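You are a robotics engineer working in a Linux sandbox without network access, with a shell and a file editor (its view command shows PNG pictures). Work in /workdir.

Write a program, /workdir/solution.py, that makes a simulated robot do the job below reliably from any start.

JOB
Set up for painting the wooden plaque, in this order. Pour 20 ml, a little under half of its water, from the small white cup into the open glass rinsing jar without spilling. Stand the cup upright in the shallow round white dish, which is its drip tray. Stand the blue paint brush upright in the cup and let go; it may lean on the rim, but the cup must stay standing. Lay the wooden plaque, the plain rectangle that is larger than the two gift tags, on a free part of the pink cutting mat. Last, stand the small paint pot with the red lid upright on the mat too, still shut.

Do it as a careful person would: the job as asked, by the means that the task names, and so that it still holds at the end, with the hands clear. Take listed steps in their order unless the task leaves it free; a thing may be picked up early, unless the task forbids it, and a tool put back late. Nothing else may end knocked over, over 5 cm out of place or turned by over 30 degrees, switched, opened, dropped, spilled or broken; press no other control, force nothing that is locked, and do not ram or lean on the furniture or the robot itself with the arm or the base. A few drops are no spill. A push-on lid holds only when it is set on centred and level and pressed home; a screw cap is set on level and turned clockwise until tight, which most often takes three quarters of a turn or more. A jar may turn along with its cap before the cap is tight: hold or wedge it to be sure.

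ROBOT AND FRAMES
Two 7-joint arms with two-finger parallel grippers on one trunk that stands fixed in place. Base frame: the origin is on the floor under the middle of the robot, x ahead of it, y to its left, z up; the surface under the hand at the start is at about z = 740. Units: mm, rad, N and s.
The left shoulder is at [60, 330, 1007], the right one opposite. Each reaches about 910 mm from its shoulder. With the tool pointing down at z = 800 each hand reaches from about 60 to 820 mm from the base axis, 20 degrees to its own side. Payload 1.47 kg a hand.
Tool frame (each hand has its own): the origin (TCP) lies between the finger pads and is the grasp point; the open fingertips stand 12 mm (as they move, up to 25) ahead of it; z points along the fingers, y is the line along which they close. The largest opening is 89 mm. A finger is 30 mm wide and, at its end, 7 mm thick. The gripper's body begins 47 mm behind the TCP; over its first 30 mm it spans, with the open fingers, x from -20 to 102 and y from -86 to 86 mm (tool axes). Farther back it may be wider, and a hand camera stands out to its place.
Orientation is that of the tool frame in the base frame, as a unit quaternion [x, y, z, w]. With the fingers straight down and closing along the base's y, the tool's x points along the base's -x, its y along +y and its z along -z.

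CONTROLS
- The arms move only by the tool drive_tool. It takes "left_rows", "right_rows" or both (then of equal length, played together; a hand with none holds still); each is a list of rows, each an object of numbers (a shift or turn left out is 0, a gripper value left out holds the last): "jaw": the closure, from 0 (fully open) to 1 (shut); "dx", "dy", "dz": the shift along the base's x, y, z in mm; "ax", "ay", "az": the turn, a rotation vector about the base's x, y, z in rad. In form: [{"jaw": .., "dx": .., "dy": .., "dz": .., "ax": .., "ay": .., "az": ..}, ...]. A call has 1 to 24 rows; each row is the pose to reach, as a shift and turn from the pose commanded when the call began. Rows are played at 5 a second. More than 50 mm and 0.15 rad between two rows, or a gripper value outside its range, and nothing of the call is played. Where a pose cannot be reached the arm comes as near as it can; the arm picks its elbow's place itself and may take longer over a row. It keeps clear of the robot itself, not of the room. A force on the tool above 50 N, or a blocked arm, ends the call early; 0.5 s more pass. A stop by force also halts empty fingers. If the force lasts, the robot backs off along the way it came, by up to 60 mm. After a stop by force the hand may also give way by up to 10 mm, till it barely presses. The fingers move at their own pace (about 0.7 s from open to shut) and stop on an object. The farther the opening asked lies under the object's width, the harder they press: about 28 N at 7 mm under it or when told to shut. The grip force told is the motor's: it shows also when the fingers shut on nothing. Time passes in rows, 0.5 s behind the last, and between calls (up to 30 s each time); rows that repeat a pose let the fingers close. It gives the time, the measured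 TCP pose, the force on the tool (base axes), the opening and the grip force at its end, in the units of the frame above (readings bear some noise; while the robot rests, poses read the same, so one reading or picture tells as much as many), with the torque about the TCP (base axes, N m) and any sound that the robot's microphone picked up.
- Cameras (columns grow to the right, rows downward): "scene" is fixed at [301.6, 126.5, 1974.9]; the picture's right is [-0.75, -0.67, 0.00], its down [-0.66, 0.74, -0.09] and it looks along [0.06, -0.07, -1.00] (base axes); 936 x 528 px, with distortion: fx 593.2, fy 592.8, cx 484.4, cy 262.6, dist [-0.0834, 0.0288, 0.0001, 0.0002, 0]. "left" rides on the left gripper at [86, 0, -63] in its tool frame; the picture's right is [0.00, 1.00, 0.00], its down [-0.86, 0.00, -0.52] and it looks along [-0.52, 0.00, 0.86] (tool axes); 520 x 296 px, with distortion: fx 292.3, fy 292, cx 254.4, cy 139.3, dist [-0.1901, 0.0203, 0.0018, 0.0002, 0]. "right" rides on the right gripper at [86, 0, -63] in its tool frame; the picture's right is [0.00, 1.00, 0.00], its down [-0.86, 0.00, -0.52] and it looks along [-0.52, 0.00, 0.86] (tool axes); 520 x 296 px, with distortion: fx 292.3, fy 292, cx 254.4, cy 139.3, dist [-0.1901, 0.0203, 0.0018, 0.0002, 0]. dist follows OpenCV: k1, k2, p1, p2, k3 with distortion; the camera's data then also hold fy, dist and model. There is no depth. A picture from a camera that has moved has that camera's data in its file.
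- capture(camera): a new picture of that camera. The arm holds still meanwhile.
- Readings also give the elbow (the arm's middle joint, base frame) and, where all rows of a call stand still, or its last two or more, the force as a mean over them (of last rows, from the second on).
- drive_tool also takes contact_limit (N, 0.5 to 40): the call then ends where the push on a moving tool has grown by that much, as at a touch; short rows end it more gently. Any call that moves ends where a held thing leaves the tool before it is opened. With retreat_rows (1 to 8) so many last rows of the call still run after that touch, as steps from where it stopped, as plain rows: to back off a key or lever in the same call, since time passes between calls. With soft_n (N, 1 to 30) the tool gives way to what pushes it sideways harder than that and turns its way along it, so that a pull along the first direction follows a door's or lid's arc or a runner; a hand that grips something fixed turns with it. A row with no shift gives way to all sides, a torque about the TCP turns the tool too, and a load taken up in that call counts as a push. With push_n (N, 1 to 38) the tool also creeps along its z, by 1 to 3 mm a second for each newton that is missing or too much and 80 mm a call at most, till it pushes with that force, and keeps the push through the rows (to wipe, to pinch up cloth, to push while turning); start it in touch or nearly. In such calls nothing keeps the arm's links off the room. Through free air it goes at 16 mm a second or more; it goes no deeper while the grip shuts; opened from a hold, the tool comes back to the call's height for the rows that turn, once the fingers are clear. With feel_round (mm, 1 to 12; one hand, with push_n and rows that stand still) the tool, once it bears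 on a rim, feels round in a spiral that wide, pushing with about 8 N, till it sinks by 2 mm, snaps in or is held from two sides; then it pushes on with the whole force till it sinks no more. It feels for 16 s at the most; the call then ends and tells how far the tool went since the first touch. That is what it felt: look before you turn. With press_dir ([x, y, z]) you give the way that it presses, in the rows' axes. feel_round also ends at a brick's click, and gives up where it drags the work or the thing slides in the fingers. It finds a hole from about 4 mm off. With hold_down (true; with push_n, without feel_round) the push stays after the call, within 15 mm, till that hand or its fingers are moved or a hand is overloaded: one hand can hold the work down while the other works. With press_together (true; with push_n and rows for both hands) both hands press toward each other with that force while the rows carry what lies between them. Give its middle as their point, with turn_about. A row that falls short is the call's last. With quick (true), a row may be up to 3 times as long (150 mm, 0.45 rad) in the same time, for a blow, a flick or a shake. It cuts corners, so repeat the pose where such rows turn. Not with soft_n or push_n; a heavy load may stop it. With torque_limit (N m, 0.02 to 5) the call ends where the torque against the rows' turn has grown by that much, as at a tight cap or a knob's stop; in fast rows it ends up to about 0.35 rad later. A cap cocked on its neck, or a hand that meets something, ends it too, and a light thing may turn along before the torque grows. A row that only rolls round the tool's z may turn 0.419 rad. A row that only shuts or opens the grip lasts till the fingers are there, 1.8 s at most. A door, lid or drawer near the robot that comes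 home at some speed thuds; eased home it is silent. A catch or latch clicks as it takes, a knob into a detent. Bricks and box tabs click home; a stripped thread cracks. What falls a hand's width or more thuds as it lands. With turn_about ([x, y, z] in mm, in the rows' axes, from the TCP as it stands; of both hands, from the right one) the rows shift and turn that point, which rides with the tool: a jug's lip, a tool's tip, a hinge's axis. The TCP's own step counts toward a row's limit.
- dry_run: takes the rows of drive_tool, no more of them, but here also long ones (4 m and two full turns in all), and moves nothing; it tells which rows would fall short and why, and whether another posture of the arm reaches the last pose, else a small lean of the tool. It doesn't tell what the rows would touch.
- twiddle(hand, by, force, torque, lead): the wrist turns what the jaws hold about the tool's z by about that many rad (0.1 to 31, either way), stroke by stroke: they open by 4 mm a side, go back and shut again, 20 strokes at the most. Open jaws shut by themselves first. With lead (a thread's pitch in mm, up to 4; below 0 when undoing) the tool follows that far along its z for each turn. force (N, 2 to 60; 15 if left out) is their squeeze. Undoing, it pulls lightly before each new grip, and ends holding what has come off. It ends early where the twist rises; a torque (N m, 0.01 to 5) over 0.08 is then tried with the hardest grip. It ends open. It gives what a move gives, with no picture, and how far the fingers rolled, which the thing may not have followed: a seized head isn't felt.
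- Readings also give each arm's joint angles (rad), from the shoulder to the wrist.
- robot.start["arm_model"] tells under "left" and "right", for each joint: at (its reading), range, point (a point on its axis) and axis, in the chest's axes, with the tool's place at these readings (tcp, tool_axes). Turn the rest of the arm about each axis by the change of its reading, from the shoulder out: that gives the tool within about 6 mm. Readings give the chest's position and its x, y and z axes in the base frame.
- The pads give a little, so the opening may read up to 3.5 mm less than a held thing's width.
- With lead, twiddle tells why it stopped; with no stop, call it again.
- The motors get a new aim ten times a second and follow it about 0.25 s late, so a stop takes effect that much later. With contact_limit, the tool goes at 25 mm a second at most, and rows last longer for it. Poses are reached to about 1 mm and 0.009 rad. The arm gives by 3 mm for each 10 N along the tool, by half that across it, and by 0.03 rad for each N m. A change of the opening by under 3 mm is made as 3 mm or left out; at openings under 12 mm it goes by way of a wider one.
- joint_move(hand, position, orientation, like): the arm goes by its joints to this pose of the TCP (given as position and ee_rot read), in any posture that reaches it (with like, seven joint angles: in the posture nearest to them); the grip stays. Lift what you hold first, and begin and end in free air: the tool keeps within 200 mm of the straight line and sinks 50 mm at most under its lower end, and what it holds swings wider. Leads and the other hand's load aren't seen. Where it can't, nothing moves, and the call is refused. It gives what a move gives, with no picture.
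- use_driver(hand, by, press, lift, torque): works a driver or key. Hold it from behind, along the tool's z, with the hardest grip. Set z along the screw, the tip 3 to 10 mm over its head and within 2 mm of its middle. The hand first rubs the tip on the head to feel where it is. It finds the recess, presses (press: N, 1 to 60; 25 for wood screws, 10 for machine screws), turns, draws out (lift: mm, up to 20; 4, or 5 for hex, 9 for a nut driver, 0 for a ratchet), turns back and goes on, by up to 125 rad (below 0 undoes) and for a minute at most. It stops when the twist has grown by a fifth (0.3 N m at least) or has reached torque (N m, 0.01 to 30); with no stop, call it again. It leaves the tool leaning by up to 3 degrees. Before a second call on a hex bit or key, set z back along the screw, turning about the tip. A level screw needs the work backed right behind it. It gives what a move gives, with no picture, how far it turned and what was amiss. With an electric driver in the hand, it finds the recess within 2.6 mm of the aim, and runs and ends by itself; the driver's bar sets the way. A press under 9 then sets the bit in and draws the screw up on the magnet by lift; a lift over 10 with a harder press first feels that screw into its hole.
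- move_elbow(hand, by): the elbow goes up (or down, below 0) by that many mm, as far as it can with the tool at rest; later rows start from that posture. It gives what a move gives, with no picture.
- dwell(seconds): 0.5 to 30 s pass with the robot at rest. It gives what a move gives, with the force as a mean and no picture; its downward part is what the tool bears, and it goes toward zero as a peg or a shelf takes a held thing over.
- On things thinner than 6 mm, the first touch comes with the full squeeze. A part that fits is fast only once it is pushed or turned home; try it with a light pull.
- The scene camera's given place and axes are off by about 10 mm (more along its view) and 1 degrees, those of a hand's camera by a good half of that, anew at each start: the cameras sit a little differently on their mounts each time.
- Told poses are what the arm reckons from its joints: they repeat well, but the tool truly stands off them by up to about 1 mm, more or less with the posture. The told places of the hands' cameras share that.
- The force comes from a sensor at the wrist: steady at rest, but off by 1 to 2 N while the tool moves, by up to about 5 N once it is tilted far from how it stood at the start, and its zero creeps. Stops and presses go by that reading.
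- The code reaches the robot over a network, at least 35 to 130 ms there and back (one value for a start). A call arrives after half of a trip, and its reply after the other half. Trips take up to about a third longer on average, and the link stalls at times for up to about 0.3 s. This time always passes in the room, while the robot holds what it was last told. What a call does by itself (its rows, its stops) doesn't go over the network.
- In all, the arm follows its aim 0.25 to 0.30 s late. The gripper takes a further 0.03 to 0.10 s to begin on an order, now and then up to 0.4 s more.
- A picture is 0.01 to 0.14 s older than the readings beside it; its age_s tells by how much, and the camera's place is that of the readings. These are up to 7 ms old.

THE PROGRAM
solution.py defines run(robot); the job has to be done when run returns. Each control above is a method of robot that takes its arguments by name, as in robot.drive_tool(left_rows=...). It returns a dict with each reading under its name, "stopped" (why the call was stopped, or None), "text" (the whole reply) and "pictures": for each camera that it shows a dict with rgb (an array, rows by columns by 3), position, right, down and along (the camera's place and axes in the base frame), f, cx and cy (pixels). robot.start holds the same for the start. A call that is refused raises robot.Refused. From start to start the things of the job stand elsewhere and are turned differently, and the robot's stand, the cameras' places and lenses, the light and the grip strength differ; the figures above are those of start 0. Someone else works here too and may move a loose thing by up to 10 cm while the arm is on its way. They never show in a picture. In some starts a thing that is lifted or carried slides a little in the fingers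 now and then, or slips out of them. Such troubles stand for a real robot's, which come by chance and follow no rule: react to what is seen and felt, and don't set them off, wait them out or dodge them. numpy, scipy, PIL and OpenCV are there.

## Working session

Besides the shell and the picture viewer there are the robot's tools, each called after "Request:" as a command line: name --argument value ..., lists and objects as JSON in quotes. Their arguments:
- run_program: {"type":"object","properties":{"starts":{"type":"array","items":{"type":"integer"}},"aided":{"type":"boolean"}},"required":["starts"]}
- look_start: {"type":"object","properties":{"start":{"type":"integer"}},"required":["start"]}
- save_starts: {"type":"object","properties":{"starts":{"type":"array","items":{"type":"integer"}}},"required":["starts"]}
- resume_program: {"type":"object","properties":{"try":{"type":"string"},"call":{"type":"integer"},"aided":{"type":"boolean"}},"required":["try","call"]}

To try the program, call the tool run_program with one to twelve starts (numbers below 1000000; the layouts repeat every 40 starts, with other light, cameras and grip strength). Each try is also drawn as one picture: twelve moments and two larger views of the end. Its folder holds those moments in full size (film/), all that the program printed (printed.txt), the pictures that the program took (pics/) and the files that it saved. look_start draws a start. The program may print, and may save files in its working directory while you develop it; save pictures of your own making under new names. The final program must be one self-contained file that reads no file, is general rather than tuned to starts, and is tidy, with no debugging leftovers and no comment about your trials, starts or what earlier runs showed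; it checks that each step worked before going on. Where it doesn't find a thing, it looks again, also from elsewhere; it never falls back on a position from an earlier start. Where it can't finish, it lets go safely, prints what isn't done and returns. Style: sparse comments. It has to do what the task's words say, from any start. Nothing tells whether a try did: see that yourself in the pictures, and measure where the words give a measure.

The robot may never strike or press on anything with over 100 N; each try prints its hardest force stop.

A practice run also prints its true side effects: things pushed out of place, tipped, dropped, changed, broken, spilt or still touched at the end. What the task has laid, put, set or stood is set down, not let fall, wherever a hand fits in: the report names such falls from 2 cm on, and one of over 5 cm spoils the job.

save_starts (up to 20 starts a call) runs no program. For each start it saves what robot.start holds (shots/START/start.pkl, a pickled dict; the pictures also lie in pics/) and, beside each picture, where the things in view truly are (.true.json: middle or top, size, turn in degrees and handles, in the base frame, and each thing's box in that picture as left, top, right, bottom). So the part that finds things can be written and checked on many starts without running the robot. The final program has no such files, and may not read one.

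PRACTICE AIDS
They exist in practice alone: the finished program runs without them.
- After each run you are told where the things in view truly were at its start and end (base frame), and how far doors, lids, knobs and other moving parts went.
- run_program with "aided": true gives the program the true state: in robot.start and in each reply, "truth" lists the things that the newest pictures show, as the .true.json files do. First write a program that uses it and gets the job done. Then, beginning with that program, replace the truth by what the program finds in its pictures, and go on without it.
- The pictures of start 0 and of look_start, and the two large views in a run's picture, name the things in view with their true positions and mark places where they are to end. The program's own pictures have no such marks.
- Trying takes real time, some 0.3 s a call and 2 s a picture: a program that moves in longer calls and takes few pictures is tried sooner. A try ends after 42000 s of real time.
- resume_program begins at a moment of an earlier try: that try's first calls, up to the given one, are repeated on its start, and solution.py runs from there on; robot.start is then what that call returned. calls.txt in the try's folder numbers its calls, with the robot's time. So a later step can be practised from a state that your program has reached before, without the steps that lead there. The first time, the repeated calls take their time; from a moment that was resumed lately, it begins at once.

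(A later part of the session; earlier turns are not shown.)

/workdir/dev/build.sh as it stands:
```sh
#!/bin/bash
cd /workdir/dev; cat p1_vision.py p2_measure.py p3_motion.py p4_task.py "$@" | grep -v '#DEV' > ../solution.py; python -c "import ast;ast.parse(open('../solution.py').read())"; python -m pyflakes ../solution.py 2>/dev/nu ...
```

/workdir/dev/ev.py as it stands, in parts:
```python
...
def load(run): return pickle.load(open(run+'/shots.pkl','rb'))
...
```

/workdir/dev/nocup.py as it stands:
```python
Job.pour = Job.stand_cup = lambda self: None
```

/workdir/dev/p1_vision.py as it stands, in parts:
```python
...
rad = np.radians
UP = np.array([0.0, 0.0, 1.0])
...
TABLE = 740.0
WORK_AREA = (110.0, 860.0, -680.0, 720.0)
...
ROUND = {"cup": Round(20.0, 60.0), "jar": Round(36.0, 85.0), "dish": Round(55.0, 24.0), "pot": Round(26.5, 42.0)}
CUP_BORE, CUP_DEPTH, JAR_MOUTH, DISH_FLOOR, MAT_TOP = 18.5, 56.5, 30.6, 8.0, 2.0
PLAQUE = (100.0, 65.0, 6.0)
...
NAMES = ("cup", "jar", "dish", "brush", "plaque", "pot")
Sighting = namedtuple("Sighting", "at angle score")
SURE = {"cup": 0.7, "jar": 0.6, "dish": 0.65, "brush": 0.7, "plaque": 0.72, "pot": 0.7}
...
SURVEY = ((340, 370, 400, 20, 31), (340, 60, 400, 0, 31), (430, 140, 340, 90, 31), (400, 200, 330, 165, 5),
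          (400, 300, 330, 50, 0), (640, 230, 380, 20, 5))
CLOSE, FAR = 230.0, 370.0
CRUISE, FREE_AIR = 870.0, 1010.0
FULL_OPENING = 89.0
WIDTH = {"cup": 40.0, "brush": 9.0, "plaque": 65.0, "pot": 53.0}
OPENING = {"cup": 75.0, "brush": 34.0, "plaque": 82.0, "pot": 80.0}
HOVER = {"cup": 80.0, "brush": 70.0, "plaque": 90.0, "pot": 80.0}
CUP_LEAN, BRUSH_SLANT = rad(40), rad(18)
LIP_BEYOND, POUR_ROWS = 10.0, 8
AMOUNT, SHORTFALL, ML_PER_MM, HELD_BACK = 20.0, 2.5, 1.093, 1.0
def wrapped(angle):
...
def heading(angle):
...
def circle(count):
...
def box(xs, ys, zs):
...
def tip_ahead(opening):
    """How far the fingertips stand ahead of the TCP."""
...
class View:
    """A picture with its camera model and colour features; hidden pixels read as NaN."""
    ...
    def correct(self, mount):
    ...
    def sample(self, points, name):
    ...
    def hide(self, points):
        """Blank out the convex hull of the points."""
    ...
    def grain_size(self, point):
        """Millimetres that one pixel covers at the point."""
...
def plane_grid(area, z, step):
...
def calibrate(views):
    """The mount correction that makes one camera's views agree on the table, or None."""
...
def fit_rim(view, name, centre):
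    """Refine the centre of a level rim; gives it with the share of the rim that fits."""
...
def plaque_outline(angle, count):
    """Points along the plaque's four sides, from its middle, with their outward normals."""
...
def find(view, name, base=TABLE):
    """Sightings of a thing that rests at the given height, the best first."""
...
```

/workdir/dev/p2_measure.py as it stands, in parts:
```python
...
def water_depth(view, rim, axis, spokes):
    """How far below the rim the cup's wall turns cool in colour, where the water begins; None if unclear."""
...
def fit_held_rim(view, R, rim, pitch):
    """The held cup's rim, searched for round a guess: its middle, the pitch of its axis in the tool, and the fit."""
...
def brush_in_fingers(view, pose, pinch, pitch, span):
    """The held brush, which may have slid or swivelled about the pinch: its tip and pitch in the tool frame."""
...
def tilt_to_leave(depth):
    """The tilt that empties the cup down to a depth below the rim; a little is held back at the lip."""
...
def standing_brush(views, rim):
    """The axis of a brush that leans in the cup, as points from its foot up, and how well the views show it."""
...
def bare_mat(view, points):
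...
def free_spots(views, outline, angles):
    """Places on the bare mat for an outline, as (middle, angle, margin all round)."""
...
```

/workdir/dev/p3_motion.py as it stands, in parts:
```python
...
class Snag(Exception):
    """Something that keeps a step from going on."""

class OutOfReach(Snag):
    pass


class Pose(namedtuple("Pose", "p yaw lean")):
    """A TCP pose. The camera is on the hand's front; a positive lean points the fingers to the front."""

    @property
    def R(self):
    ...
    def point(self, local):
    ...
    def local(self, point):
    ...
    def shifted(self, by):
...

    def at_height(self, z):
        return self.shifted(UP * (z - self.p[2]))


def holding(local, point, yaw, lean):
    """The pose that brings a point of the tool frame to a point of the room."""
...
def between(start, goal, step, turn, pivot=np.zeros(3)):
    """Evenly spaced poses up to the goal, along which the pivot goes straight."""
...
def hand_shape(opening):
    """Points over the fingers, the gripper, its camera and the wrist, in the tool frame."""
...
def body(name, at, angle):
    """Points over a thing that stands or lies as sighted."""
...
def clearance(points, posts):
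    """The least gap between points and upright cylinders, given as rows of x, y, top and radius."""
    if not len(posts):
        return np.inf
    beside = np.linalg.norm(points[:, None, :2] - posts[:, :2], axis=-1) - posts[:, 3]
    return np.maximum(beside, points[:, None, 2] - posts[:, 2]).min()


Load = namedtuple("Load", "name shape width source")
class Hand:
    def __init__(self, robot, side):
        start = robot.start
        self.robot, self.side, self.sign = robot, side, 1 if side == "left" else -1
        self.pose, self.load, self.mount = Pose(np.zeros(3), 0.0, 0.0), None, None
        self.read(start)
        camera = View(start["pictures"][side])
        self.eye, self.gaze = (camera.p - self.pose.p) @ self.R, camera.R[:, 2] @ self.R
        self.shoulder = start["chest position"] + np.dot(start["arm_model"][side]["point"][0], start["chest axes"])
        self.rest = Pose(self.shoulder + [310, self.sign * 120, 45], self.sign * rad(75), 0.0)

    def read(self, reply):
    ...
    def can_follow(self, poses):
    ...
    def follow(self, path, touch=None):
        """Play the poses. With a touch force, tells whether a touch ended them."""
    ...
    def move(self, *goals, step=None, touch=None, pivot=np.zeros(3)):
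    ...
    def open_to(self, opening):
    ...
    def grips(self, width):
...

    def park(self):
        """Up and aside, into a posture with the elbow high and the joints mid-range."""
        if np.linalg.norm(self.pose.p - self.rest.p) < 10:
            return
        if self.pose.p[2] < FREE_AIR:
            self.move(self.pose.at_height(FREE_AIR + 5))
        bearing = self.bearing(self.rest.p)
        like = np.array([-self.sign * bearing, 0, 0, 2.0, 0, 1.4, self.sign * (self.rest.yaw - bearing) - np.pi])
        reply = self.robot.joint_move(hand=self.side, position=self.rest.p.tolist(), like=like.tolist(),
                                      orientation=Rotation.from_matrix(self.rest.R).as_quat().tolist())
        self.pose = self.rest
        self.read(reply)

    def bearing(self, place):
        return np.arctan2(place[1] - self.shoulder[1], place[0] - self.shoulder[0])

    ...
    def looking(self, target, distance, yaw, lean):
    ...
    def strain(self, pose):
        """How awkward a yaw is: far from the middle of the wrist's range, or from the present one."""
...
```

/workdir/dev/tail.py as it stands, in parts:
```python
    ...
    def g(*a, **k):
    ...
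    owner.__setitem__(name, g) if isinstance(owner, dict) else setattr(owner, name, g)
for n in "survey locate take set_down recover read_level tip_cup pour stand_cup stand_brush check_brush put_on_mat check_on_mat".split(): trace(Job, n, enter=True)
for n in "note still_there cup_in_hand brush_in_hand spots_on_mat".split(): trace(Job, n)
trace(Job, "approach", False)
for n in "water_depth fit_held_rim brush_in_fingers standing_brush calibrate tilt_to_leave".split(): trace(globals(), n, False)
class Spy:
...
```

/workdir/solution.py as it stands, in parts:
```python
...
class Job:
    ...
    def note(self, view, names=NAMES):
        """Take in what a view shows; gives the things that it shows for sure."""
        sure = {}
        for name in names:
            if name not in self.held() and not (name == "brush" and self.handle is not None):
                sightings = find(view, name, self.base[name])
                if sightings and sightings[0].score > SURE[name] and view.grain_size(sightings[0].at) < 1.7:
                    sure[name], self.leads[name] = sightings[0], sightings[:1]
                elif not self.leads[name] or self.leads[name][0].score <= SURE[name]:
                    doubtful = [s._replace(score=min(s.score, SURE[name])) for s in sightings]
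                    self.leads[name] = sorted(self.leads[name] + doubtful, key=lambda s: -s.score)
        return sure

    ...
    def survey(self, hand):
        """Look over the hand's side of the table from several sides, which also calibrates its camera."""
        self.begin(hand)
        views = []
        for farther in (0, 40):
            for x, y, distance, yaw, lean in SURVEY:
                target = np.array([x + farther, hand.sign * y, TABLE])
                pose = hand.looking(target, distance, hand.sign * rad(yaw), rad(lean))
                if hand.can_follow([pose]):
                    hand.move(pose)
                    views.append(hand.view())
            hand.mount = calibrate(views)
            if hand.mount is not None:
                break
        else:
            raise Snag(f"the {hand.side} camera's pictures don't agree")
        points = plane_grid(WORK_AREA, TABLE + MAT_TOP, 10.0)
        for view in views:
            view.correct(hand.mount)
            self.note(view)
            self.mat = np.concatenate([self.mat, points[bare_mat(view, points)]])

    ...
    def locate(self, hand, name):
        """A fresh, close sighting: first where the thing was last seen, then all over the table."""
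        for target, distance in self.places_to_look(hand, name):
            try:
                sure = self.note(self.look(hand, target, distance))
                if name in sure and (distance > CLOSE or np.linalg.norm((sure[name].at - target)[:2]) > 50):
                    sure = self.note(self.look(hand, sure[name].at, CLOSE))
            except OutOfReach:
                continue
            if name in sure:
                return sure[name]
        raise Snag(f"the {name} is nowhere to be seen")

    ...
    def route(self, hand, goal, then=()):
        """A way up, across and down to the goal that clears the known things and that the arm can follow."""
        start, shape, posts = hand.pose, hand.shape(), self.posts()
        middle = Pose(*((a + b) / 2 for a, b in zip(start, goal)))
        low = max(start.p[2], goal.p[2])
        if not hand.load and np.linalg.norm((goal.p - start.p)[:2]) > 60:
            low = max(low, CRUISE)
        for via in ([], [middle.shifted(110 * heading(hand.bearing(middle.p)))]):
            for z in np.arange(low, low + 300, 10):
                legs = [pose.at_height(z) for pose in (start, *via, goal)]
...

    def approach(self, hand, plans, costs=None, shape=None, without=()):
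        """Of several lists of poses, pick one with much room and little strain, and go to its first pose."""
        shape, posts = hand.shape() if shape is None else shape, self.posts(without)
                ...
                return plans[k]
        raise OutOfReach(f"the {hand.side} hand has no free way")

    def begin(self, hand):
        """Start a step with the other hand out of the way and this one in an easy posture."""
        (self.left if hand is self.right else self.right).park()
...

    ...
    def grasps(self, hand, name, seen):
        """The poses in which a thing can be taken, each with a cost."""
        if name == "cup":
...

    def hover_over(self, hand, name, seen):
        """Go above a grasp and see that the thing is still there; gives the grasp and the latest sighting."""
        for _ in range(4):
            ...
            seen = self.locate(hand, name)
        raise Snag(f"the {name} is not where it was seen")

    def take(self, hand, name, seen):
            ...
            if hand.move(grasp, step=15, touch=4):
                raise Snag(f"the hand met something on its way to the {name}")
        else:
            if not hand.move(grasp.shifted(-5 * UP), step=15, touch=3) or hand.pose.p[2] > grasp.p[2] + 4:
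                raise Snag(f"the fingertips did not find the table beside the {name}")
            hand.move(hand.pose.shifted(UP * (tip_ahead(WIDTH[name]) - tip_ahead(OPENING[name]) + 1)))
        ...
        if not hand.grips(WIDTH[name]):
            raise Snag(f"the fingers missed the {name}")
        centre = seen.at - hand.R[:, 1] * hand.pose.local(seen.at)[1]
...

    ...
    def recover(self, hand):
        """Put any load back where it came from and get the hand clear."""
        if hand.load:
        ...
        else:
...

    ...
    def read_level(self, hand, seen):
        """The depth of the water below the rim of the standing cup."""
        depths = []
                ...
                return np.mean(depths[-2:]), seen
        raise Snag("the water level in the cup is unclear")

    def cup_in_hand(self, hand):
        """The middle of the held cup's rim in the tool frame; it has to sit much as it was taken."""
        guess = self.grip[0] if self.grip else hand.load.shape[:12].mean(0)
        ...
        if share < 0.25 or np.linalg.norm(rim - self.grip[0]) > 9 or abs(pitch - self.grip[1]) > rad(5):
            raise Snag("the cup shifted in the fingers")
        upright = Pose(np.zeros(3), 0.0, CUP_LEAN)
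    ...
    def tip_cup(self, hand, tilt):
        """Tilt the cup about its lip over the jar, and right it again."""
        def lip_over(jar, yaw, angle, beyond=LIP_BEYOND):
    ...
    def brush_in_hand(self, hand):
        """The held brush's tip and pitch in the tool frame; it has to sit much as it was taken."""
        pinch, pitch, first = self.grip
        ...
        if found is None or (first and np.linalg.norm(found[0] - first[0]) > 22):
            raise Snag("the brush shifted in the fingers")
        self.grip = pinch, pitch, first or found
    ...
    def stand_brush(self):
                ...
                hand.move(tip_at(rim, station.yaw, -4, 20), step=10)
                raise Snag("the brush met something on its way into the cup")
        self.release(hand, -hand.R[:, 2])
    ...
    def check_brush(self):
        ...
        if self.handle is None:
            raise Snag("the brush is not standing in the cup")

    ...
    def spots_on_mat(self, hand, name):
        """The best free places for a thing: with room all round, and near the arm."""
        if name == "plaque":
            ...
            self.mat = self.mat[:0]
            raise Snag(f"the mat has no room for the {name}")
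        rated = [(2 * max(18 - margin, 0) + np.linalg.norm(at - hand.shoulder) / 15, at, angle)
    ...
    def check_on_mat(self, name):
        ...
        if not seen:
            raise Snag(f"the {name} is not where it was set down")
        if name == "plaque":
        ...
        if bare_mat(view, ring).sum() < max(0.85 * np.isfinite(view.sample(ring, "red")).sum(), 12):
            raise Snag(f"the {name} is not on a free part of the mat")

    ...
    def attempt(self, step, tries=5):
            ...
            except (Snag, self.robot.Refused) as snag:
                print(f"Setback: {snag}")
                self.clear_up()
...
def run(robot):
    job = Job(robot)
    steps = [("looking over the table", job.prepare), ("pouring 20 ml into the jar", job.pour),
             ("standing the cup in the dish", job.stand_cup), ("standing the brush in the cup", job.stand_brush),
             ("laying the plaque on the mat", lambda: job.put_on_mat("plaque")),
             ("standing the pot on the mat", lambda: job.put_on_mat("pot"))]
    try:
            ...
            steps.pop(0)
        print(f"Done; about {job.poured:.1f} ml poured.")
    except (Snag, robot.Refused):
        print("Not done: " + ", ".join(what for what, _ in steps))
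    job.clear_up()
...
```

```bash
cd /workdir/dev && cp p4_task.py p4_old.py && python - <<'E'
s=open('p3_motion.py').read()
s=s.replace("[310, self.sign * 120, 45], self.sign * rad(75), 0.0)","[230, self.sign * 250, 50], self.sign * rad(110), 0.0)")
a=s.index("    def park(self)"); b=s.index("    def bearing(")
s=s[:a]+'''    def fold(self):
        """From free air to the rest pose, with the elbow high and the joints mid-range."""
        bearing = self.bearing(self.rest.p)
        like = np.array([-self.sign * bearing, 0, 0, 2.0, 0, 1.4, self.sign * (self.rest.yaw - bearing) - np.pi])
        reply = self.robot.joint_move(hand=self.side, position=self.rest.p.tolist(), like=like.tolist(),
                                      orientation=Rotation.from_matrix(self.rest.R).as_quat().tolist())
        self.pose = self.rest
        self.read(reply)

    def straighten(self):
        """Take out any sideways tilt that a stop has left."""
        self.read(self.robot.dwell(seconds=0.5))
        turn = Rotation.from_matrix(self.pose.R @ self.R.T).as_rotvec()
        count = int(np.linalg.norm(turn) / 0.1 + 0.85)
        if count:
            rows = [dict(zip(("ax", "ay", "az"), row.tolist())) for row in np.linspace(0, turn, count + 1)[1:]]
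            self.read(self.robot.drive_tool(**{self.side + "_rows": rows}))

'''+s[b:]
open('p3_motion.py','w').write(s)
E
cat > p4_task.py <<'E'


# ---------------------------------------------------------------- the job

class Job:
    def __init__(self, robot):
        self.robot = robot
        self.hands = self.left, self.right = Hand(robot, "left"), Hand(robot, "right")
        self.leads = {name: [] for name in NAMES}
        self.base = dict.fromkeys(NAMES, TABLE)
        self.mat = np.empty((0, 3))
        self.handle = self.full = self.grip = None
        self.poured = self.allowance = 0.0

    def other(self, hand):
        return self.left if hand is self.right else self.right

    def held(self):
        return [hand.load.name for hand in self.hands if hand.load]

    # Knowing where things are

    def note(self, view, names=NAMES):
        """Take in what a view shows; gives the things that it shows for sure."""
        sure = {}
        for name in names:
            if name not in self.held() and not (name == "brush" and self.handle is not None):
                sightings = find(view, name, self.base[name])
                if sightings and sightings[0].score > SURE[name] and view.grain_size(sightings[0].at) < 1.7:
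                    sure[name], self.leads[name] = sightings[0], sightings[:1]
                elif not self.known(name):
                    doubtful = [s._replace(score=min(s.score, SURE[name])) for s in sightings]
                    self.leads[name] = sorted(self.leads[name] + doubtful, key=lambda s: -s.score)
        return sure

    def known(self, name):
        return next((lead for lead in self.leads[name] if lead.score > SURE[name]), None)

    def posts(self, hand, without=()):
        """What a hand has to keep clear of, as upright cylinders."""
        posts = [[*self.other(hand).pose.p[:2], np.inf, 125]]
        for name, leads in self.leads.items():
            if leads and name not in (*without, *self.held()):
                at, angle, _ = leads[0]
                if name in ROUND:
                    posts.append([*at, ROUND[name].radius])
                else:
                    runs, radius = ((-20, 20), 38) if name == "plaque" else (range(-85, 86, 17), 8)
                    posts += [[*(at + run * heading(angle)), radius] for run in runs]
        if self.handle is not None:
            posts += [[*point, 12] for point in self.handle]
        return np.array(posts)

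    def survey(self, hand):
        """Look over the hand's side of the table from several sides, which also calibrates its camera."""
        self.begin(hand)
        views = []
        for farther in (0, 40):
            for x, y, distance, yaw, lean in SURVEY:
                target = np.array([x + farther, hand.sign * y, TABLE])
                pose = hand.looking(target, distance, hand.sign * rad(yaw), rad(lean))
                if hand.can_follow([pose]):
                    hand.move(pose)
                    views.append(hand.view())
            mount = calibrate(views)
            if mount is not None:
                break
        else:
            raise Snag(f"the {hand.side} camera's pictures don't agree")
        hand.mount, points = mount, plane_grid(WORK_AREA, TABLE + MAT_TOP, 10.0)
        for view in views:
            view.correct(mount)
            self.note(view)
            self.mat = np.concatenate([self.mat, points[bare_mat(view, points)]])

    def look(self, hand, target, distance, lean=None, keep_off=None):
        """A view of a place; past the load, if there is one."""
        if lean is None:
            lean = hand.pose.lean if hand.load else rad(20)
        yaws = [hand.pose.yaw, *hand.yaws(target, period=rad(30))]
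        if keep_off is not None:
            yaws = [yaw for yaw in yaws if abs(wrapped(yaw - keep_off)) > 1]
        aside = 0.25 * distance * (self.held() == ["brush"])
        self.approach(hand, [[hand.looking(target, distance, yaw, lean).aside(aside)] for yaw in yaws])
        return hand.view()

    def locate(self, hand, name):
        """A fresh, close sighting: first where the thing was last seen, then all over the table."""
        for target, distance in self.places_to_look(hand, name):
            try:
                sure = self.note(self.look(hand, target, distance))
                if name in sure and (distance > CLOSE or np.linalg.norm((sure[name].at - target)[:2]) > 50):
                    sure = self.note(self.look(hand, sure[name].at, CLOSE))
            except OutOfReach:
                continue
            if name in sure:
                return sure[name]
        raise (Snag if hand.load else OutOfReach)(f"the {hand.side} hand does not find the {name}")

    def places_to_look(self, hand, name):
        tried = []

        def leads():
            for lead in self.leads[name][:1 if hand.load else 4]:
                if all(np.linalg.norm(lead.at - at) > 40 for at in tried):
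                    tried.append(lead.at)
                    yield from ((lead.at, distance) for distance in (CLOSE, FAR))

        yield from leads()
        self.leads[name] = [lead._replace(score=0.0) for lead in self.leads[name][:1]]
        if not hand.load:
            self.note(View(self.robot.capture(camera="scene")["pictures"]["scene"]), [name])
            yield from leads()
            last = tried[0] if tried else hand.pose.p
            grid = box((280, 520), hand.sign * np.arange(-170, 600, 160), [TABLE])
            for target in sorted(grid, key=lambda at: np.linalg.norm(at - last)):
                yield target, FAR
            yield from leads()

    # Getting about

    def route(self, hand, goal, then=()):
        """A way up, across and down to the goal that clears the known things and that the arm can follow."""
        start, shape, posts = hand.pose, hand.shape(), self.posts(hand)
        middle = Pose(*((a + b) / 2 for a, b in zip(start, goal)))
        floor = CRUISE if not hand.load and np.linalg.norm((goal.p - start.p)[:2]) > 60 else TABLE
        for low in sorted({max(pose.p[2], floor) for pose in (start, goal)}, reverse=True):
            for via in ([], [middle.shifted(110 * heading(hand.bearing(middle.p)))]):
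                for z in np.arange(low, low + 260, 10):
                    legs = [pose.at_height(max(z, pose.p[2])) for pose in (start, *via, goal)]
                    shapes = (pose.point(shape) for a, b in zip(legs, legs[1:]) for pose in between(a, b, 25, 0.25))
                    if all(clearance(points, posts) > 12 and points[:, 2].min() > TABLE + 15 for points in shapes):
                        way = [pose for pose in legs if min(np.linalg.norm(pose.p - e.p) for e in (start, goal)) > 2]
                        if hand.can_follow([*way, goal, *then]):
                            return [*way, goal]
                        break
        return None

    def approach(self, hand, plans, costs=None, shape=None, without=()):
        """Of several lists of poses, pick one with much room and little strain, and go to its first pose."""
        shape, posts = hand.shape() if shape is None else shape, self.posts(hand, without)
        ranked = []
        for k, plan in enumerate(plans):
            gap = min(clearance(pose.point(shape), posts) for pose in plan)
            if gap > 1:
                ranked.append((hand.strain(plan[0]) + 3 * max(25 - gap, 0) + (costs[k] if costs else 0), k))
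        for _, k in sorted(ranked)[:24]:
            way = self.route(hand, plans[k][0], plans[k][1:])
            if way:
                hand.move(*way)
                return plans[k]
        raise OutOfReach(f"the {hand.side} hand has no free way")

    def park(self, hand):
        if np.linalg.norm(hand.pose.p - hand.rest.p) > 10:
            if hand.pose.p[2] < FREE_AIR:
                inward = (hand.rest.p - hand.pose.p) * [0.3, 1, 0]
                plans = [[hand.pose._replace(lean=lean).shifted(share * inward).at_height(FREE_AIR + 5)]
                         for share in (0, 0.3, 0.6) for lean in (hand.pose.lean, 0.0)]
                self.approach(hand, plans, [20 * k for k in range(len(plans))])
            hand.fold()

    def begin(self, hand):
        """Start a step with the other hand out of the way and this one in an easy posture."""
        self.park(self.other(hand))
        self.park(hand)

    # Taking and leaving

    def grasps(self, hand, name, seen):
        """The poses in which a thing can be taken, each with a cost."""
        if name == "cup":
            return [(holding([0, 0, 6], seen.at - 26 * UP, yaw, CUP_LEAN), 0) for yaw in hand.yaws(seen.at)]
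        if name == "pot":
            return [(Pose(seen.at - 10 * UP, yaw, 0.0), 0) for yaw in hand.yaws(seen.at)]
        foot = np.r_[seen.at[:2], self.base[name]]
        if name == "plaque":
            return [(Pose(foot + tip_ahead(OPENING[name]) * UP, yaw, 0.0), 0)
                    for yaw in hand.yaws(foot, seen.angle, np.pi)]
        return [(holding([-15, 0, tip_ahead(OPENING[name])], foot + along * heading(seen.angle), yaw, rad(lean)),
                 3 * abs(skew) + abs(lean - 30) + abs(along))
                for lean in (30, 20) for skew in (0, -7, 7, -14, 14) for along in (-2, -17, 13)
                for yaw in hand.yaws(foot, seen.angle + np.pi + rad(skew), 2 * np.pi)]

    def hover_over(self, hand, name, seen):
        """Go above a grasp and see that the thing is still there; gives the grasp and the latest sighting."""
        for _ in range(4):
            grasps, costs = zip(*self.grasps(hand, name, seen))
            without = (name, "dish") if self.base[name] > TABLE + 5 else (name,)
            _, grasp = self.approach(hand, [[g.shifted(HOVER[name] * UP), g] for g in grasps], costs,
                                     hand_shape(OPENING[name]), without)
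            fresh = self.note(hand.view(), [name]).get(name)
            if fresh and np.linalg.norm(fresh.at - seen.at) < 8:
                turn = wrapped(2 * (fresh.angle - seen.angle)) / 2
                if abs(turn) < rad(6):
                    return grasp._replace(yaw=grasp.yaw + turn).shifted(fresh.at - seen.at), fresh
            seen = self.locate(hand, name)
        raise Snag(f"the {name} is not where it was seen")

    def take(self, hand, name, seen):
        """Shut the fingers on a thing, without lifting it; gives the middle of its top."""
        grasp, seen = self.hover_over(hand, name, seen)
        hand.open_to(OPENING[name])
        hand.move(grasp.at_height(hand.pose.p[2]))
        if name in ROUND:
            if hand.move(grasp, step=15, touch=4):
                raise Snag(f"the hand met something on its way to the {name}")
            self.confirm(hand, name, seen.at)
        else:
            if not hand.move(grasp.shifted(-5 * UP), step=15, touch=3) or hand.pose.p[2] > grasp.p[2] + 4:
                raise Snag(f"the fingertips did not find the table beside the {name}")
            hand.move(hand.pose.shifted(UP * (tip_ahead(WIDTH[name]) - tip_ahead(OPENING[name]) + 1)))
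        hand.open_to(0)
        if not hand.grips(WIDTH[name]):
            raise Snag(f"the fingers missed the {name}")
        centre = seen.at - hand.R[:, 1] * hand.pose.local(seen.at)[1]
        hand.load = Load(name, hand.pose.local(body(name, centre, hand.pose.yaw)), WIDTH[name], hand.pose)
        return centre

    def confirm(self, hand, name, at):
        """The middle of a round thing's top, which may be partly hidden; it has to be where it was seen."""
        centre, share = fit_rim(hand.view(), name, at)
        if share < 0.25 or np.linalg.norm(centre - at) > 6:
            raise Moved(f"the {name} is not where it was seen")
        return centre

    def bring_to(self, hand, name, plan):
        """Carry the load to a round thing. The plan gives the arguments of an approach to the thing's top."""
        for again in range(4):
            seen = not again and self.known(name) or self.locate(hand, name)
            yaw = self.approach(hand, *plan(seen.at))[0].yaw
            try:
                return self.confirm(hand, name, seen.at), yaw
            except Moved as snag:
                print(f"Setback: {snag}")
        raise Snag(f"the {name} does not stay where it is seen")

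    def lower(self, hand, pose, slack):
        """Lower the load till it rests, which has to be about where the pose says."""
        hand.move(pose.at_height(hand.pose.p[2]))
        touched = hand.move(pose.shifted(8 * UP), step=5, touch=4) or hand.move(pose.shifted(-6 * UP), step=3, touch=3)
        if not touched or hand.pose.p[2] > pose.p[2] + slack:
            raise Snag(f"the {hand.load.name} did not come to rest at the right height")

    def release(self, hand, way=UP):
        name, hand.load = hand.load.name, None
        hand.open_to(min(WIDTH[name] + 20, OPENING[name]))
        hand.move(hand.pose.shifted(60 * way), step=20)
        hand.open_to(FULL_OPENING)

    def recover(self, hand):
        """Put any load back where it came from and get the hand clear."""
        hand.straighten()
        if hand.load:
            source = hand.load.source
            self.approach(hand, [[source.shifted(45 * UP)]], without=NAMES)
            hand.move(source.shifted(-7 * UP), step=5, touch=3)
            self.release(hand)
        elif hand.pose.p[2] < CRUISE - 30:
            hand.open_to(hand.opening + 12)
            hand.move(hand.pose.at_height(CRUISE - 25), step=20)
        if hand.opening < FULL_OPENING - 4:
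            hand.open_to(FULL_OPENING)
        self.park(hand)

    # The cup

    def read_level(self, hand, seen):
        """The depth of the water below the rim of the standing cup."""
        depths = []
        for lean in (0, 10, 5):
            view = self.look(hand, seen.at, 135, rad(lean))
            fresh = self.note(view, ["cup"]).get("cup")
            if fresh:
                away = fresh.at - view.p
                spokes = heading(np.arctan2(away[1], away[0]) + np.linspace(-0.65, 0.65, 60))
                depths.append(water_depth(view, fresh.at, UP, spokes))
            seen = fresh or self.locate(hand, "cup")
            depths = [depth for depth in depths if depth]
            if len(depths) > 1 and abs(depths[-1] - depths[-2]) < 1.5:
                return np.mean(depths[-2:]), seen
        raise Snag("the water level in the cup is unclear")

    def cup_in_hand(self, hand):
        """The middle of the held cup's rim in the tool frame; it has to sit much as it was taken."""
        guess = self.grip[0] if self.grip else hand.load.shape[:12].mean(0)
        rim, pitch, share = fit_held_rim(hand.view(masked=False), hand.R, hand.pose.point(guess), CUP_LEAN)
        rim = hand.pose.local(rim)
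        self.grip = self.grip or (rim, pitch)
        if share < 0.25 or np.linalg.norm(rim - self.grip[0]) > 9 or abs(pitch - self.grip[1]) > rad(5):
            raise Snag("the cup shifted in the fingers")
        upright = Pose(np.zeros(3), 0.0, CUP_LEAN)
        hand.load = hand.load._replace(shape=upright.local(body("cup", upright.point(rim), 0.0)))
        return rim

    def lift_cup(self, hand, seen):
        self.take(hand, "cup", seen)
        self.grip = None
        self.cup_in_hand(hand)
        hand.move(hand.pose.shifted(30 * UP), step=10)

    def tip_cup(self, hand, tilt):
        """Tilt the cup about its lip over the jar, and right it again."""
        def lip_over(jar, yaw, angle, beyond=LIP_BEYOND):
            above = ROUND["cup"].height * np.cos(angle) + 6
            return holding(rim + lip, jar - beyond * heading(yaw) + above * UP, yaw, CUP_LEAN - angle)

        def plan(jar):
            return [[lip_over(jar, yaw, 0.0, -40).shifted(10 * UP), lip_over(jar, yaw, 0.0), lip_over(jar, yaw, tilt)]
                    for yaw in hand.yaws(jar)], None, None, ["jar"]

        lip = ROUND["cup"].radius * np.array([np.cos(CUP_LEAN), 0, np.sin(CUP_LEAN)])
        rim = self.cup_in_hand(hand)
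        jar, yaw = self.bring_to(hand, "jar", plan)
        rim = self.cup_in_hand(hand)
        try:
            hand.move(*[lip_over(jar, yaw, angle) for angle in np.arange(0, rad(31), rad(5))])
            hand.view()  #DEV
            pouring = [lip_over(jar, yaw, angle) for angle in np.linspace(rad(30), tilt, POUR_ROWS + 1)[1:]]
            hand.follow(pouring + pouring[-1:] * (24 - POUR_ROWS))
        finally:
            angles = np.arange(CUP_LEAN - hand.pose.lean, 0, -rad(7))[1:]
            hand.follow([lip_over(jar, yaw, angle) for angle in (*angles, 0.0)])

    def stand_cup(self, hand):
        def standing(dish, yaw):
            return holding(rim, np.r_[dish[:2], TABLE + DISH_FLOOR + ROUND["cup"].height], yaw, CUP_LEAN)

        def plan(dish):
            poses = [standing(dish, yaw) for yaw in hand.yaws(dish)]
            return [[pose.shifted(50 * UP), pose] for pose in poses], None, hand.shape(60), ["dish"]

        rim = self.cup_in_hand(hand)
        dish, yaw = self.bring_to(hand, "dish", plan)
        rim = self.cup_in_hand(hand)
        self.lower(hand, standing(dish, yaw), 9)
        self.confirm(hand, "dish", dish)
        self.base["cup"], self.leads["cup"] = TABLE + DISH_FLOOR, [Sighting(standing(dish, yaw).point(rim), 0.0, 1.0)]
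        self.release(hand)
        return self.locate(hand, "cup")

    def pour_and_stand(self, hand):
        self.begin(hand)
        for name in ("jar", "dish"):
            self.known(name) or self.locate(hand, name)
        cup, tipped = self.locate(hand, "cup"), False
        for _ in range(4):
            depth, cup = self.read_level(hand, cup)
            self.full = self.full or depth
            self.poured = ML_PER_MM * (depth - self.full)
            short = self.poured < AMOUNT - SHORTFALL
            if not short and np.linalg.norm((cup.at - self.leads["dish"][0].at)[:2]) < 15:
                return
            self.lift_cup(hand, cup)
            if short:
                self.allowance += tipped * min(AMOUNT - self.poured, 5)
                self.tip_cup(hand, tilt_to_leave(self.full + (AMOUNT + self.allowance) / ML_PER_MM))
                tipped = True
            cup = self.stand_cup(hand)
        raise Snag("too little water left the cup")

    # The brush

    def brush_in_hand(self, hand):
        """The held brush's tip and pitch in the tool frame; it has to sit much as it was taken."""
        pinch, pitch, first = self.grip
        found = brush_in_fingers(hand.view(masked=False), hand.pose, pinch, pitch, first and first[2])
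        if found is None or (first and np.linalg.norm(found[0] - first[0]) > 22):
            raise Snag("the brush shifted in the fingers")
        self.grip = pinch, pitch, first or found
        return found[:2]

    def stand_brush(self, hand):
        def tip_at(rim, yaw, ahead, above):
            return holding(tip, rim - ahead * heading(yaw) + above * UP, yaw, BRUSH_SLANT - pitch)

        def plan(rim):
            yaws, pots = hand.yaws(rim), [lead.at for lead in self.leads["pot"][:1]]
            costs = [sum(max(170 - np.linalg.norm((rim + 70 * heading(yaw) - pot)[:2]), 0) / 3 for pot in pots)
                     for yaw in yaws]
            plans = [[tip_at(rim, yaw, 20, 14).aside(40), tip_at(rim, yaw, 9, 3 - CUP_DEPTH)] for yaw in yaws]
            return plans, costs, hand_shape(OPENING["brush"])

        self.begin(hand)
        self.handle = None
        self.known("cup") or self.locate(hand, "cup")
        centre = self.take(hand, "brush", self.locate(hand, "brush"))
        level, pinch = hand.pose.front @ hand.R, hand.pose.local(centre)
        self.grip = pinch + level * (-9 - pinch[0]) / level[0], np.pi / 2 - hand.pose.lean, None
        self.brush_in_hand(hand)
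        hand.move(hand.pose.shifted(30 * UP), step=15)
        tip, pitch = self.brush_in_hand(hand)
        rim, yaw = self.bring_to(hand, "cup", plan)
        tip, pitch = self.brush_in_hand(hand)
        hand.move(tip_at(rim, yaw, -4, 14), step=15)
        try:
            hand.move(tip_at(rim, yaw, 9, 3 - CUP_DEPTH), step=5, touch=3)
            if hand.pose.point(tip)[2] > rim[2] - 40:
                raise Snag("the brush met something on its way into the cup")
            self.confirm(hand, "cup", rim)
        except Snag:
            hand.move(tip_at(rim, yaw, -4, 20), step=10)
            raise
        self.handle = rim + np.linspace(0, 115, 6)[:, None] * (UP + 0.55 * heading(yaw))
        self.release(hand, -hand.R[:, 2])
        self.check_brush(hand)

    def check_brush(self, hand):
        rim = self.leads["cup"][0].at
        views = [self.look(hand, rim + 30 * UP, 290, rad(10))]
        views.append(self.look(hand, rim + 30 * UP, 290, rad(10), keep_off=hand.pose.yaw))
        rim, share = max((fit_rim(view, "cup", rim) for view in views), key=lambda fit: fit[1])
        line, score = standing_brush(views, rim)
        self.handle = line[8:] if share > 0.5 and score > 0.5 else None
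        if self.handle is None:
            raise Snag("the brush is not standing in the cup")

    # The mat

    def spots_on_mat(self, hand, name):
        """The best free places for a thing: with room all round, and near the arm."""
        if name == "plaque":
            outline, angles = plaque_outline(0.0, 6)[0].reshape(-1, 3), rad(np.arange(0, 180, 10))
            outline = np.concatenate([outline, box((-0.5, 0.5), (-0.5, 0.5), [0]) * PLAQUE])
        else:
            outline, angles = circle(20) * ROUND[name].radius, [0.0]
        if len(self.mat) < 100:
            self.survey(hand)
        if len(self.mat) < 100:
            raise OutOfReach(f"the {hand.side} hand does not find the mat")
        target = np.median(self.mat, 0) - [40, 0, 0]
        views = [self.look(hand, target, FAR, rad(15))]
        views.append(self.look(hand, target, FAR, rad(15), keep_off=hand.pose.yaw))
        spots = free_spots(views, outline, angles)
        if not spots:
            self.mat = self.mat[:0]
            raise Snag(f"the mat has no room for the {name}")
        rated = [(2 * max(18 - margin, 0) + np.linalg.norm(at - hand.shoulder) / 15, at, angle)
                 for at, angle, margin in spots]
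        best = []
        for cost, at, angle in sorted(rated, key=lambda spot: spot[0]):
            if len(best) < 8 and all(np.linalg.norm(at - spot[1]) > 25 for spot in best):
                best.append((cost, at, angle))
        return best

    def put_on_mat(self, hand, name):
        self.begin(hand)
        spots = self.spots_on_mat(hand, name)
        centre = self.take(hand, name, self.locate(hand, name))
        top, height = hand.pose.local(centre), centre[2] - self.base[name]
        hand.move(hand.pose.shifted(30 * UP), step=15)
        period = np.pi if name == "plaque" else rad(30)
        poses, costs = zip(*[(holding(top, at + height * UP, yaw, 0.0), cost)
                             for cost, at, angle in spots for yaw in hand.yaws(at, angle, period)])
        _, goal = self.approach(hand, [[pose.shifted(30 * UP), pose] for pose in poses], costs,
                                hand_shape(WIDTH[name] + 18))
        self.lower(hand, goal, 25)
        self.base[name], self.leads[name] = TABLE + MAT_TOP, [Sighting(goal.point(top), goal.yaw, 1.0)]
        self.release(hand)
        self.check_on_mat(hand, name)

    def check_on_mat(self, hand, name):
        view = self.look(hand, self.leads[name][0].at, CLOSE)
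        seen = self.note(view, [name]).get(name)
        if not seen:
            raise Snag(f"the {name} is not where it was set down")
        if name == "plaque":
            points, normals = plaque_outline(seen.angle, 12)
            ring = (points + 4 * normals).reshape(-1, 3)
        else:
            ring = circle(48) * (ROUND[name].radius + 4)
        ring += np.r_[seen.at[:2], TABLE + MAT_TOP]
        view.hide(body(name, seen.at, seen.angle))
        if bare_mat(view, ring).sum() < max(0.85 * np.isfinite(view.sample(ring, "red")).sum(), 12):
            raise Snag(f"the {name} is not on a free part of the mat")

    # The whole

    def attempt(self, step, hand, *arguments, tries=5):
        """Do a step. After a setback start it afresh, with the other hand if this one can't get there."""
        for left in reversed(range(tries)):
            try:
                if hand.mount is None:
                    self.survey(hand)
                return step(hand, *arguments)
            except (Snag, self.robot.Refused) as snag:
                print(f"Setback: {snag}")
                self.clear_up()
                if not left:
                    raise
                if isinstance(snag, OutOfReach):
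                    hand = self.other(hand)

    def clear_up(self):
        for hand in sorted(self.hands, key=lambda hand: not hand.load):
            for _ in range(3):
                try:
                    self.recover(hand)
                    break
                except (Snag, self.robot.Refused) as snag:
                    print(f"Setback: {snag}")


def run(robot):
    job = Job(robot)
    steps = [("looking over the table", job.begin, job.left),
             ("pouring 20 ml and standing the cup in the dish", job.pour_and_stand, job.right),
             ("standing the brush in the cup", job.stand_brush, job.right),
             ("laying the plaque on the mat", job.put_on_mat, job.left, "plaque"),
             ("standing the pot on the mat", job.put_on_mat, job.left, "pot")]
    try:
        while steps:
            job.attempt(*steps[0][1:])
            steps.pop(0)
        print(f"Done; about {job.poured:.1f} ml poured.")
    except (Snag, robot.Refused):
        print("Not done: " + ", ".join(what for what, *_ in steps))
    job.clear_up()
E
python - <<'E'
s=open('/workdir/dev/p3_motion.py').read()
s=s.replace('''class OutOfReach(Snag):
    pass
''','''class OutOfReach(Snag):
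    pass


class Moved(Snag):
    pass
''')
s=s.replace('''    def at_height(self, z):''','''    def aside(self, by):
        return self.shifted(by * self.R[:, 1])

    def at_height(self, z):''')
s=s.replace('''    if not len(posts):
        return np.inf
''','')
open('/workdir/dev/p3_motion.py','w').write(s)
s=open('/workdir/dev/tail.py').read()
s=s.replace("survey locate take set_down recover read_level tip_cup pour stand_cup","survey locate take lower recover read_level tip_cup pour_and_stand stand_cup").replace("note still_there","note confirm")
s=s.replace('"water_depth fit_held_rim','"water_depth fit_held_rim')
open('/workdir/dev/tail.py','w').write(s)
open('/workdir/dev/nocup.py','w').write('Job.pour_and_stand = lambda self, hand: None\n')
E
sed -i 's/| grep -v .#DEV. >/| (if [ $# -gt 0 ]; then sed "s,  #DEV$,,;s,#DEV ,,"; else grep -v "#DEV"; fi) >/' build.sh; cat build.sh; ./build.sh nocup.py tail.py
```

```text
#!/bin/bash
cd /workdir/dev; cat p1_vision.py p2_measure.py p3_motion.py p4_task.py "$@" | (if [ $# -gt 0 ]; then sed "s,  #DEV$,,;s,#DEV ,,"; else grep -v "#DEV"; fi) > ../solution.py; python -c "import ast;ast.parse(open('../solution.py').read())"; python -m pyflakes ../solution.py 2>/dev/null | head
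```

Request:
run_program --starts '[0,1]' --aided true

```text
start 0: the program ran to its end; ended at 177 s after 466 calls; force stops 0; side effects: none; picture: runs/015_start0/film.png
truly, at the start (base frame, mm): cup of clean water middle [316.0, -384.0, 770.0], turned 141.0 degrees; rinsing jar middle [350.0, -24.0, 782.0], turned 100.0 degrees; bead dish middle [520.0, -200.0, 752.0], turned -90.0 degrees; paint brush middle [360.0, 177.0, 745.0], turned -148.0 degrees; water cup top [316.0, -384.0, 744.0], turned 141.0 degrees; wooden plaque middle [391.0, 422.0, 743.0], turned 37.0 degrees; pink cutting mat top [750.0, 300.0, 742.0], turned -90.0 degrees; paint pot middle [510.0, 0.0, 760.0], turned -90.0 degrees; paint pot lid middle [510.0, 0.0, 776.0], turned -90.0 degrees; wooden gift tag middle [615.0, -200.0, 741.0], turned -96.0 degrees; wooden gift tag middle [610.0, -295.0, 741.0], turned -85.0 degrees; paper folding stick middle [635.0, -75.0, 743.0], turned -4.0 degrees; paper strip middle [650.0, 36.0, 740.0], its own corners [[552.0, 72.0, 740.0], [745.0, -10.0, 740.0], [749.0, -1.0, 740.0], [556.0, 81.0, 740.0]], 100% lying open; glue stick cap middle [755.0, -65.0, 816.0], turned -90.0 degrees
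truly, at the end (base frame, mm): cup of clean water middle [316.0, -384.0, 770.0], turned 141.0 degrees; rinsing jar middle [350.0, -24.0, 782.0], turned 100.0 degrees; bead dish middle [520.0, -200.0, 752.0], turned -90.0 degrees; paint brush middle [397.0, 237.0, 745.0], turned -147.0 degrees; water cup top [316.0, -384.0, 744.0], turned 141.0 degrees; wooden plaque middle [391.0, 422.0, 743.0], turned 37.0 degrees; pink cutting mat top [750.0, 300.0, 742.0], turned -90.0 degrees; paint pot middle [510.0, 0.0, 760.0], turned -90.0 degrees; paint pot lid middle [510.0, 0.0, 776.0], turned -90.0 degrees; paper strip middle [650.0, 36.0, 740.0], its own corners [[552.0, 72.0, 740.0], [745.0, -10.0, 740.0], [749.0, -1.0, 740.0], [556.0, 81.0, 740.0]], 100% lying open; perforated card middle [743.0, 296.0, 744.0], its own corners [[672.0, 399.0, 742.0], [664.0, 199.0, 742.0], [814.0, 193.0, 742.0], [822.0, 393.0, 742.0]], 100% lying open; cutting mat middle [750.0, 300.0, 741.0], turned -90.0 degrees; paper folding stick middle [635.0, -75.0, 743.0], turned -4.0 degrees
Setback: the fingers missed the brush
Setback: the right hand has no free way
Setback: the right hand has no free way
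Setback: the right hand has no free way
Setback: the right hand has no free way
Setback: the right arm fell short
Setback: the right arm fell short
Setback: the right hand has no free way
Setback: the right hand has no free way
Setback: the right hand has no free way
Setback: the right hand has no free way
Setback: the right hand has no free way
Setback: the right hand has no free way
Setback: the right hand has no free way
Setback: the right hand has no free way
Setback: the right hand has no free way
Setback: the right hand has no free way
Not done: standing the brush in the cup, laying the plaque on the mat, standing the pot on the mat
Setback: the right hand has no free way
Setback: the right hand has no free way
Setback: the right hand has no free way

start 1: the program ran to its end; ended at 197 s after 137 calls; force stops 0; side effects: none; picture: runs/015_start1/film.png
truly, at the start (base frame, mm): cup of clean water middle [392.0, -383.0, 770.0], turned -157.0 degrees; rinsing jar middle [266.0, -26.0, 782.0], turned 114.0 degrees; bead dish middle [457.0, -273.0, 752.0], turned -91.0 degrees; paint brush middle [396.0, 71.0, 745.0], turned 5.0 degrees; water cup top [392.0, -383.0, 744.0], turned -157.0 degrees; wooden plaque middle [468.0, 259.0, 743.0], turned 154.0 degrees; pink cutting mat top [700.0, 300.0, 742.0], turned -90.0 degrees; paint pot middle [460.0, 0.0, 760.0], turned -90.0 degrees; paint pot lid middle [460.0, 0.0, 776.0], turned -90.0 degrees; wooden gift tag middle [565.0, -200.0, 741.0], turned -96.0 degrees; paper strip middle [600.0, 36.0, 740.0], its own corners [[502.0, 72.0, 740.0], [695.0, -10.0, 740.0], [699.0, -1.0, 740.0], [506.0, 81.0, 740.0]], 100% lying open; wooden gift tag middle [560.0, -295.0, 741.0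], turned -85.0 degrees; paper folding stick middle [585.0, -75.0, 743.0], turned -4.0 degrees; glue stick cap middle [705.0, -65.0, 816.0], turned -90.0 degrees; glue stick middle [705.0, -65.0, 778.0], turned -90.0 degrees; eraser middle [700.0, -140.0, 745.0], turned -22.0 degrees
truly, at the end (base frame, mm): cup of clean water middle [392.0, -383.0, 770.0], turned -157.0 degrees; rinsing jar middle [266.0, -26.0, 782.0], turned 114.0 degrees; bead dish middle [457.0, -273.0, 752.0], turned -91.0 degrees; paint brush middle [368.0, -392.0, 828.0], turned 18.0 degrees; water cup top [392.0, -383.0, 744.0], turned -157.0 degrees; wooden plaque middle [613.0, 145.0, 745.0], turned 180.0 degrees; pink cutting mat top [700.0, 300.0, 742.0], turned -90.0 degrees; paint pot middle [587.0, 417.0, 762.0], turned -90.0 degrees; paint pot lid middle [587.0, 417.0, 778.0], turned -90.0 degrees
truly, parts that move: punch drawer slides from 0 (shut) to 92 (open) mm: 0 at the start, 0 to 0 on the way, 0 at the end; circle punch ram slides from 0 (shut) to 4 (open) mm: -0 at the start, -0 to -0 on the way, -0 at the end
Done; about 0.0 ml poured.
```

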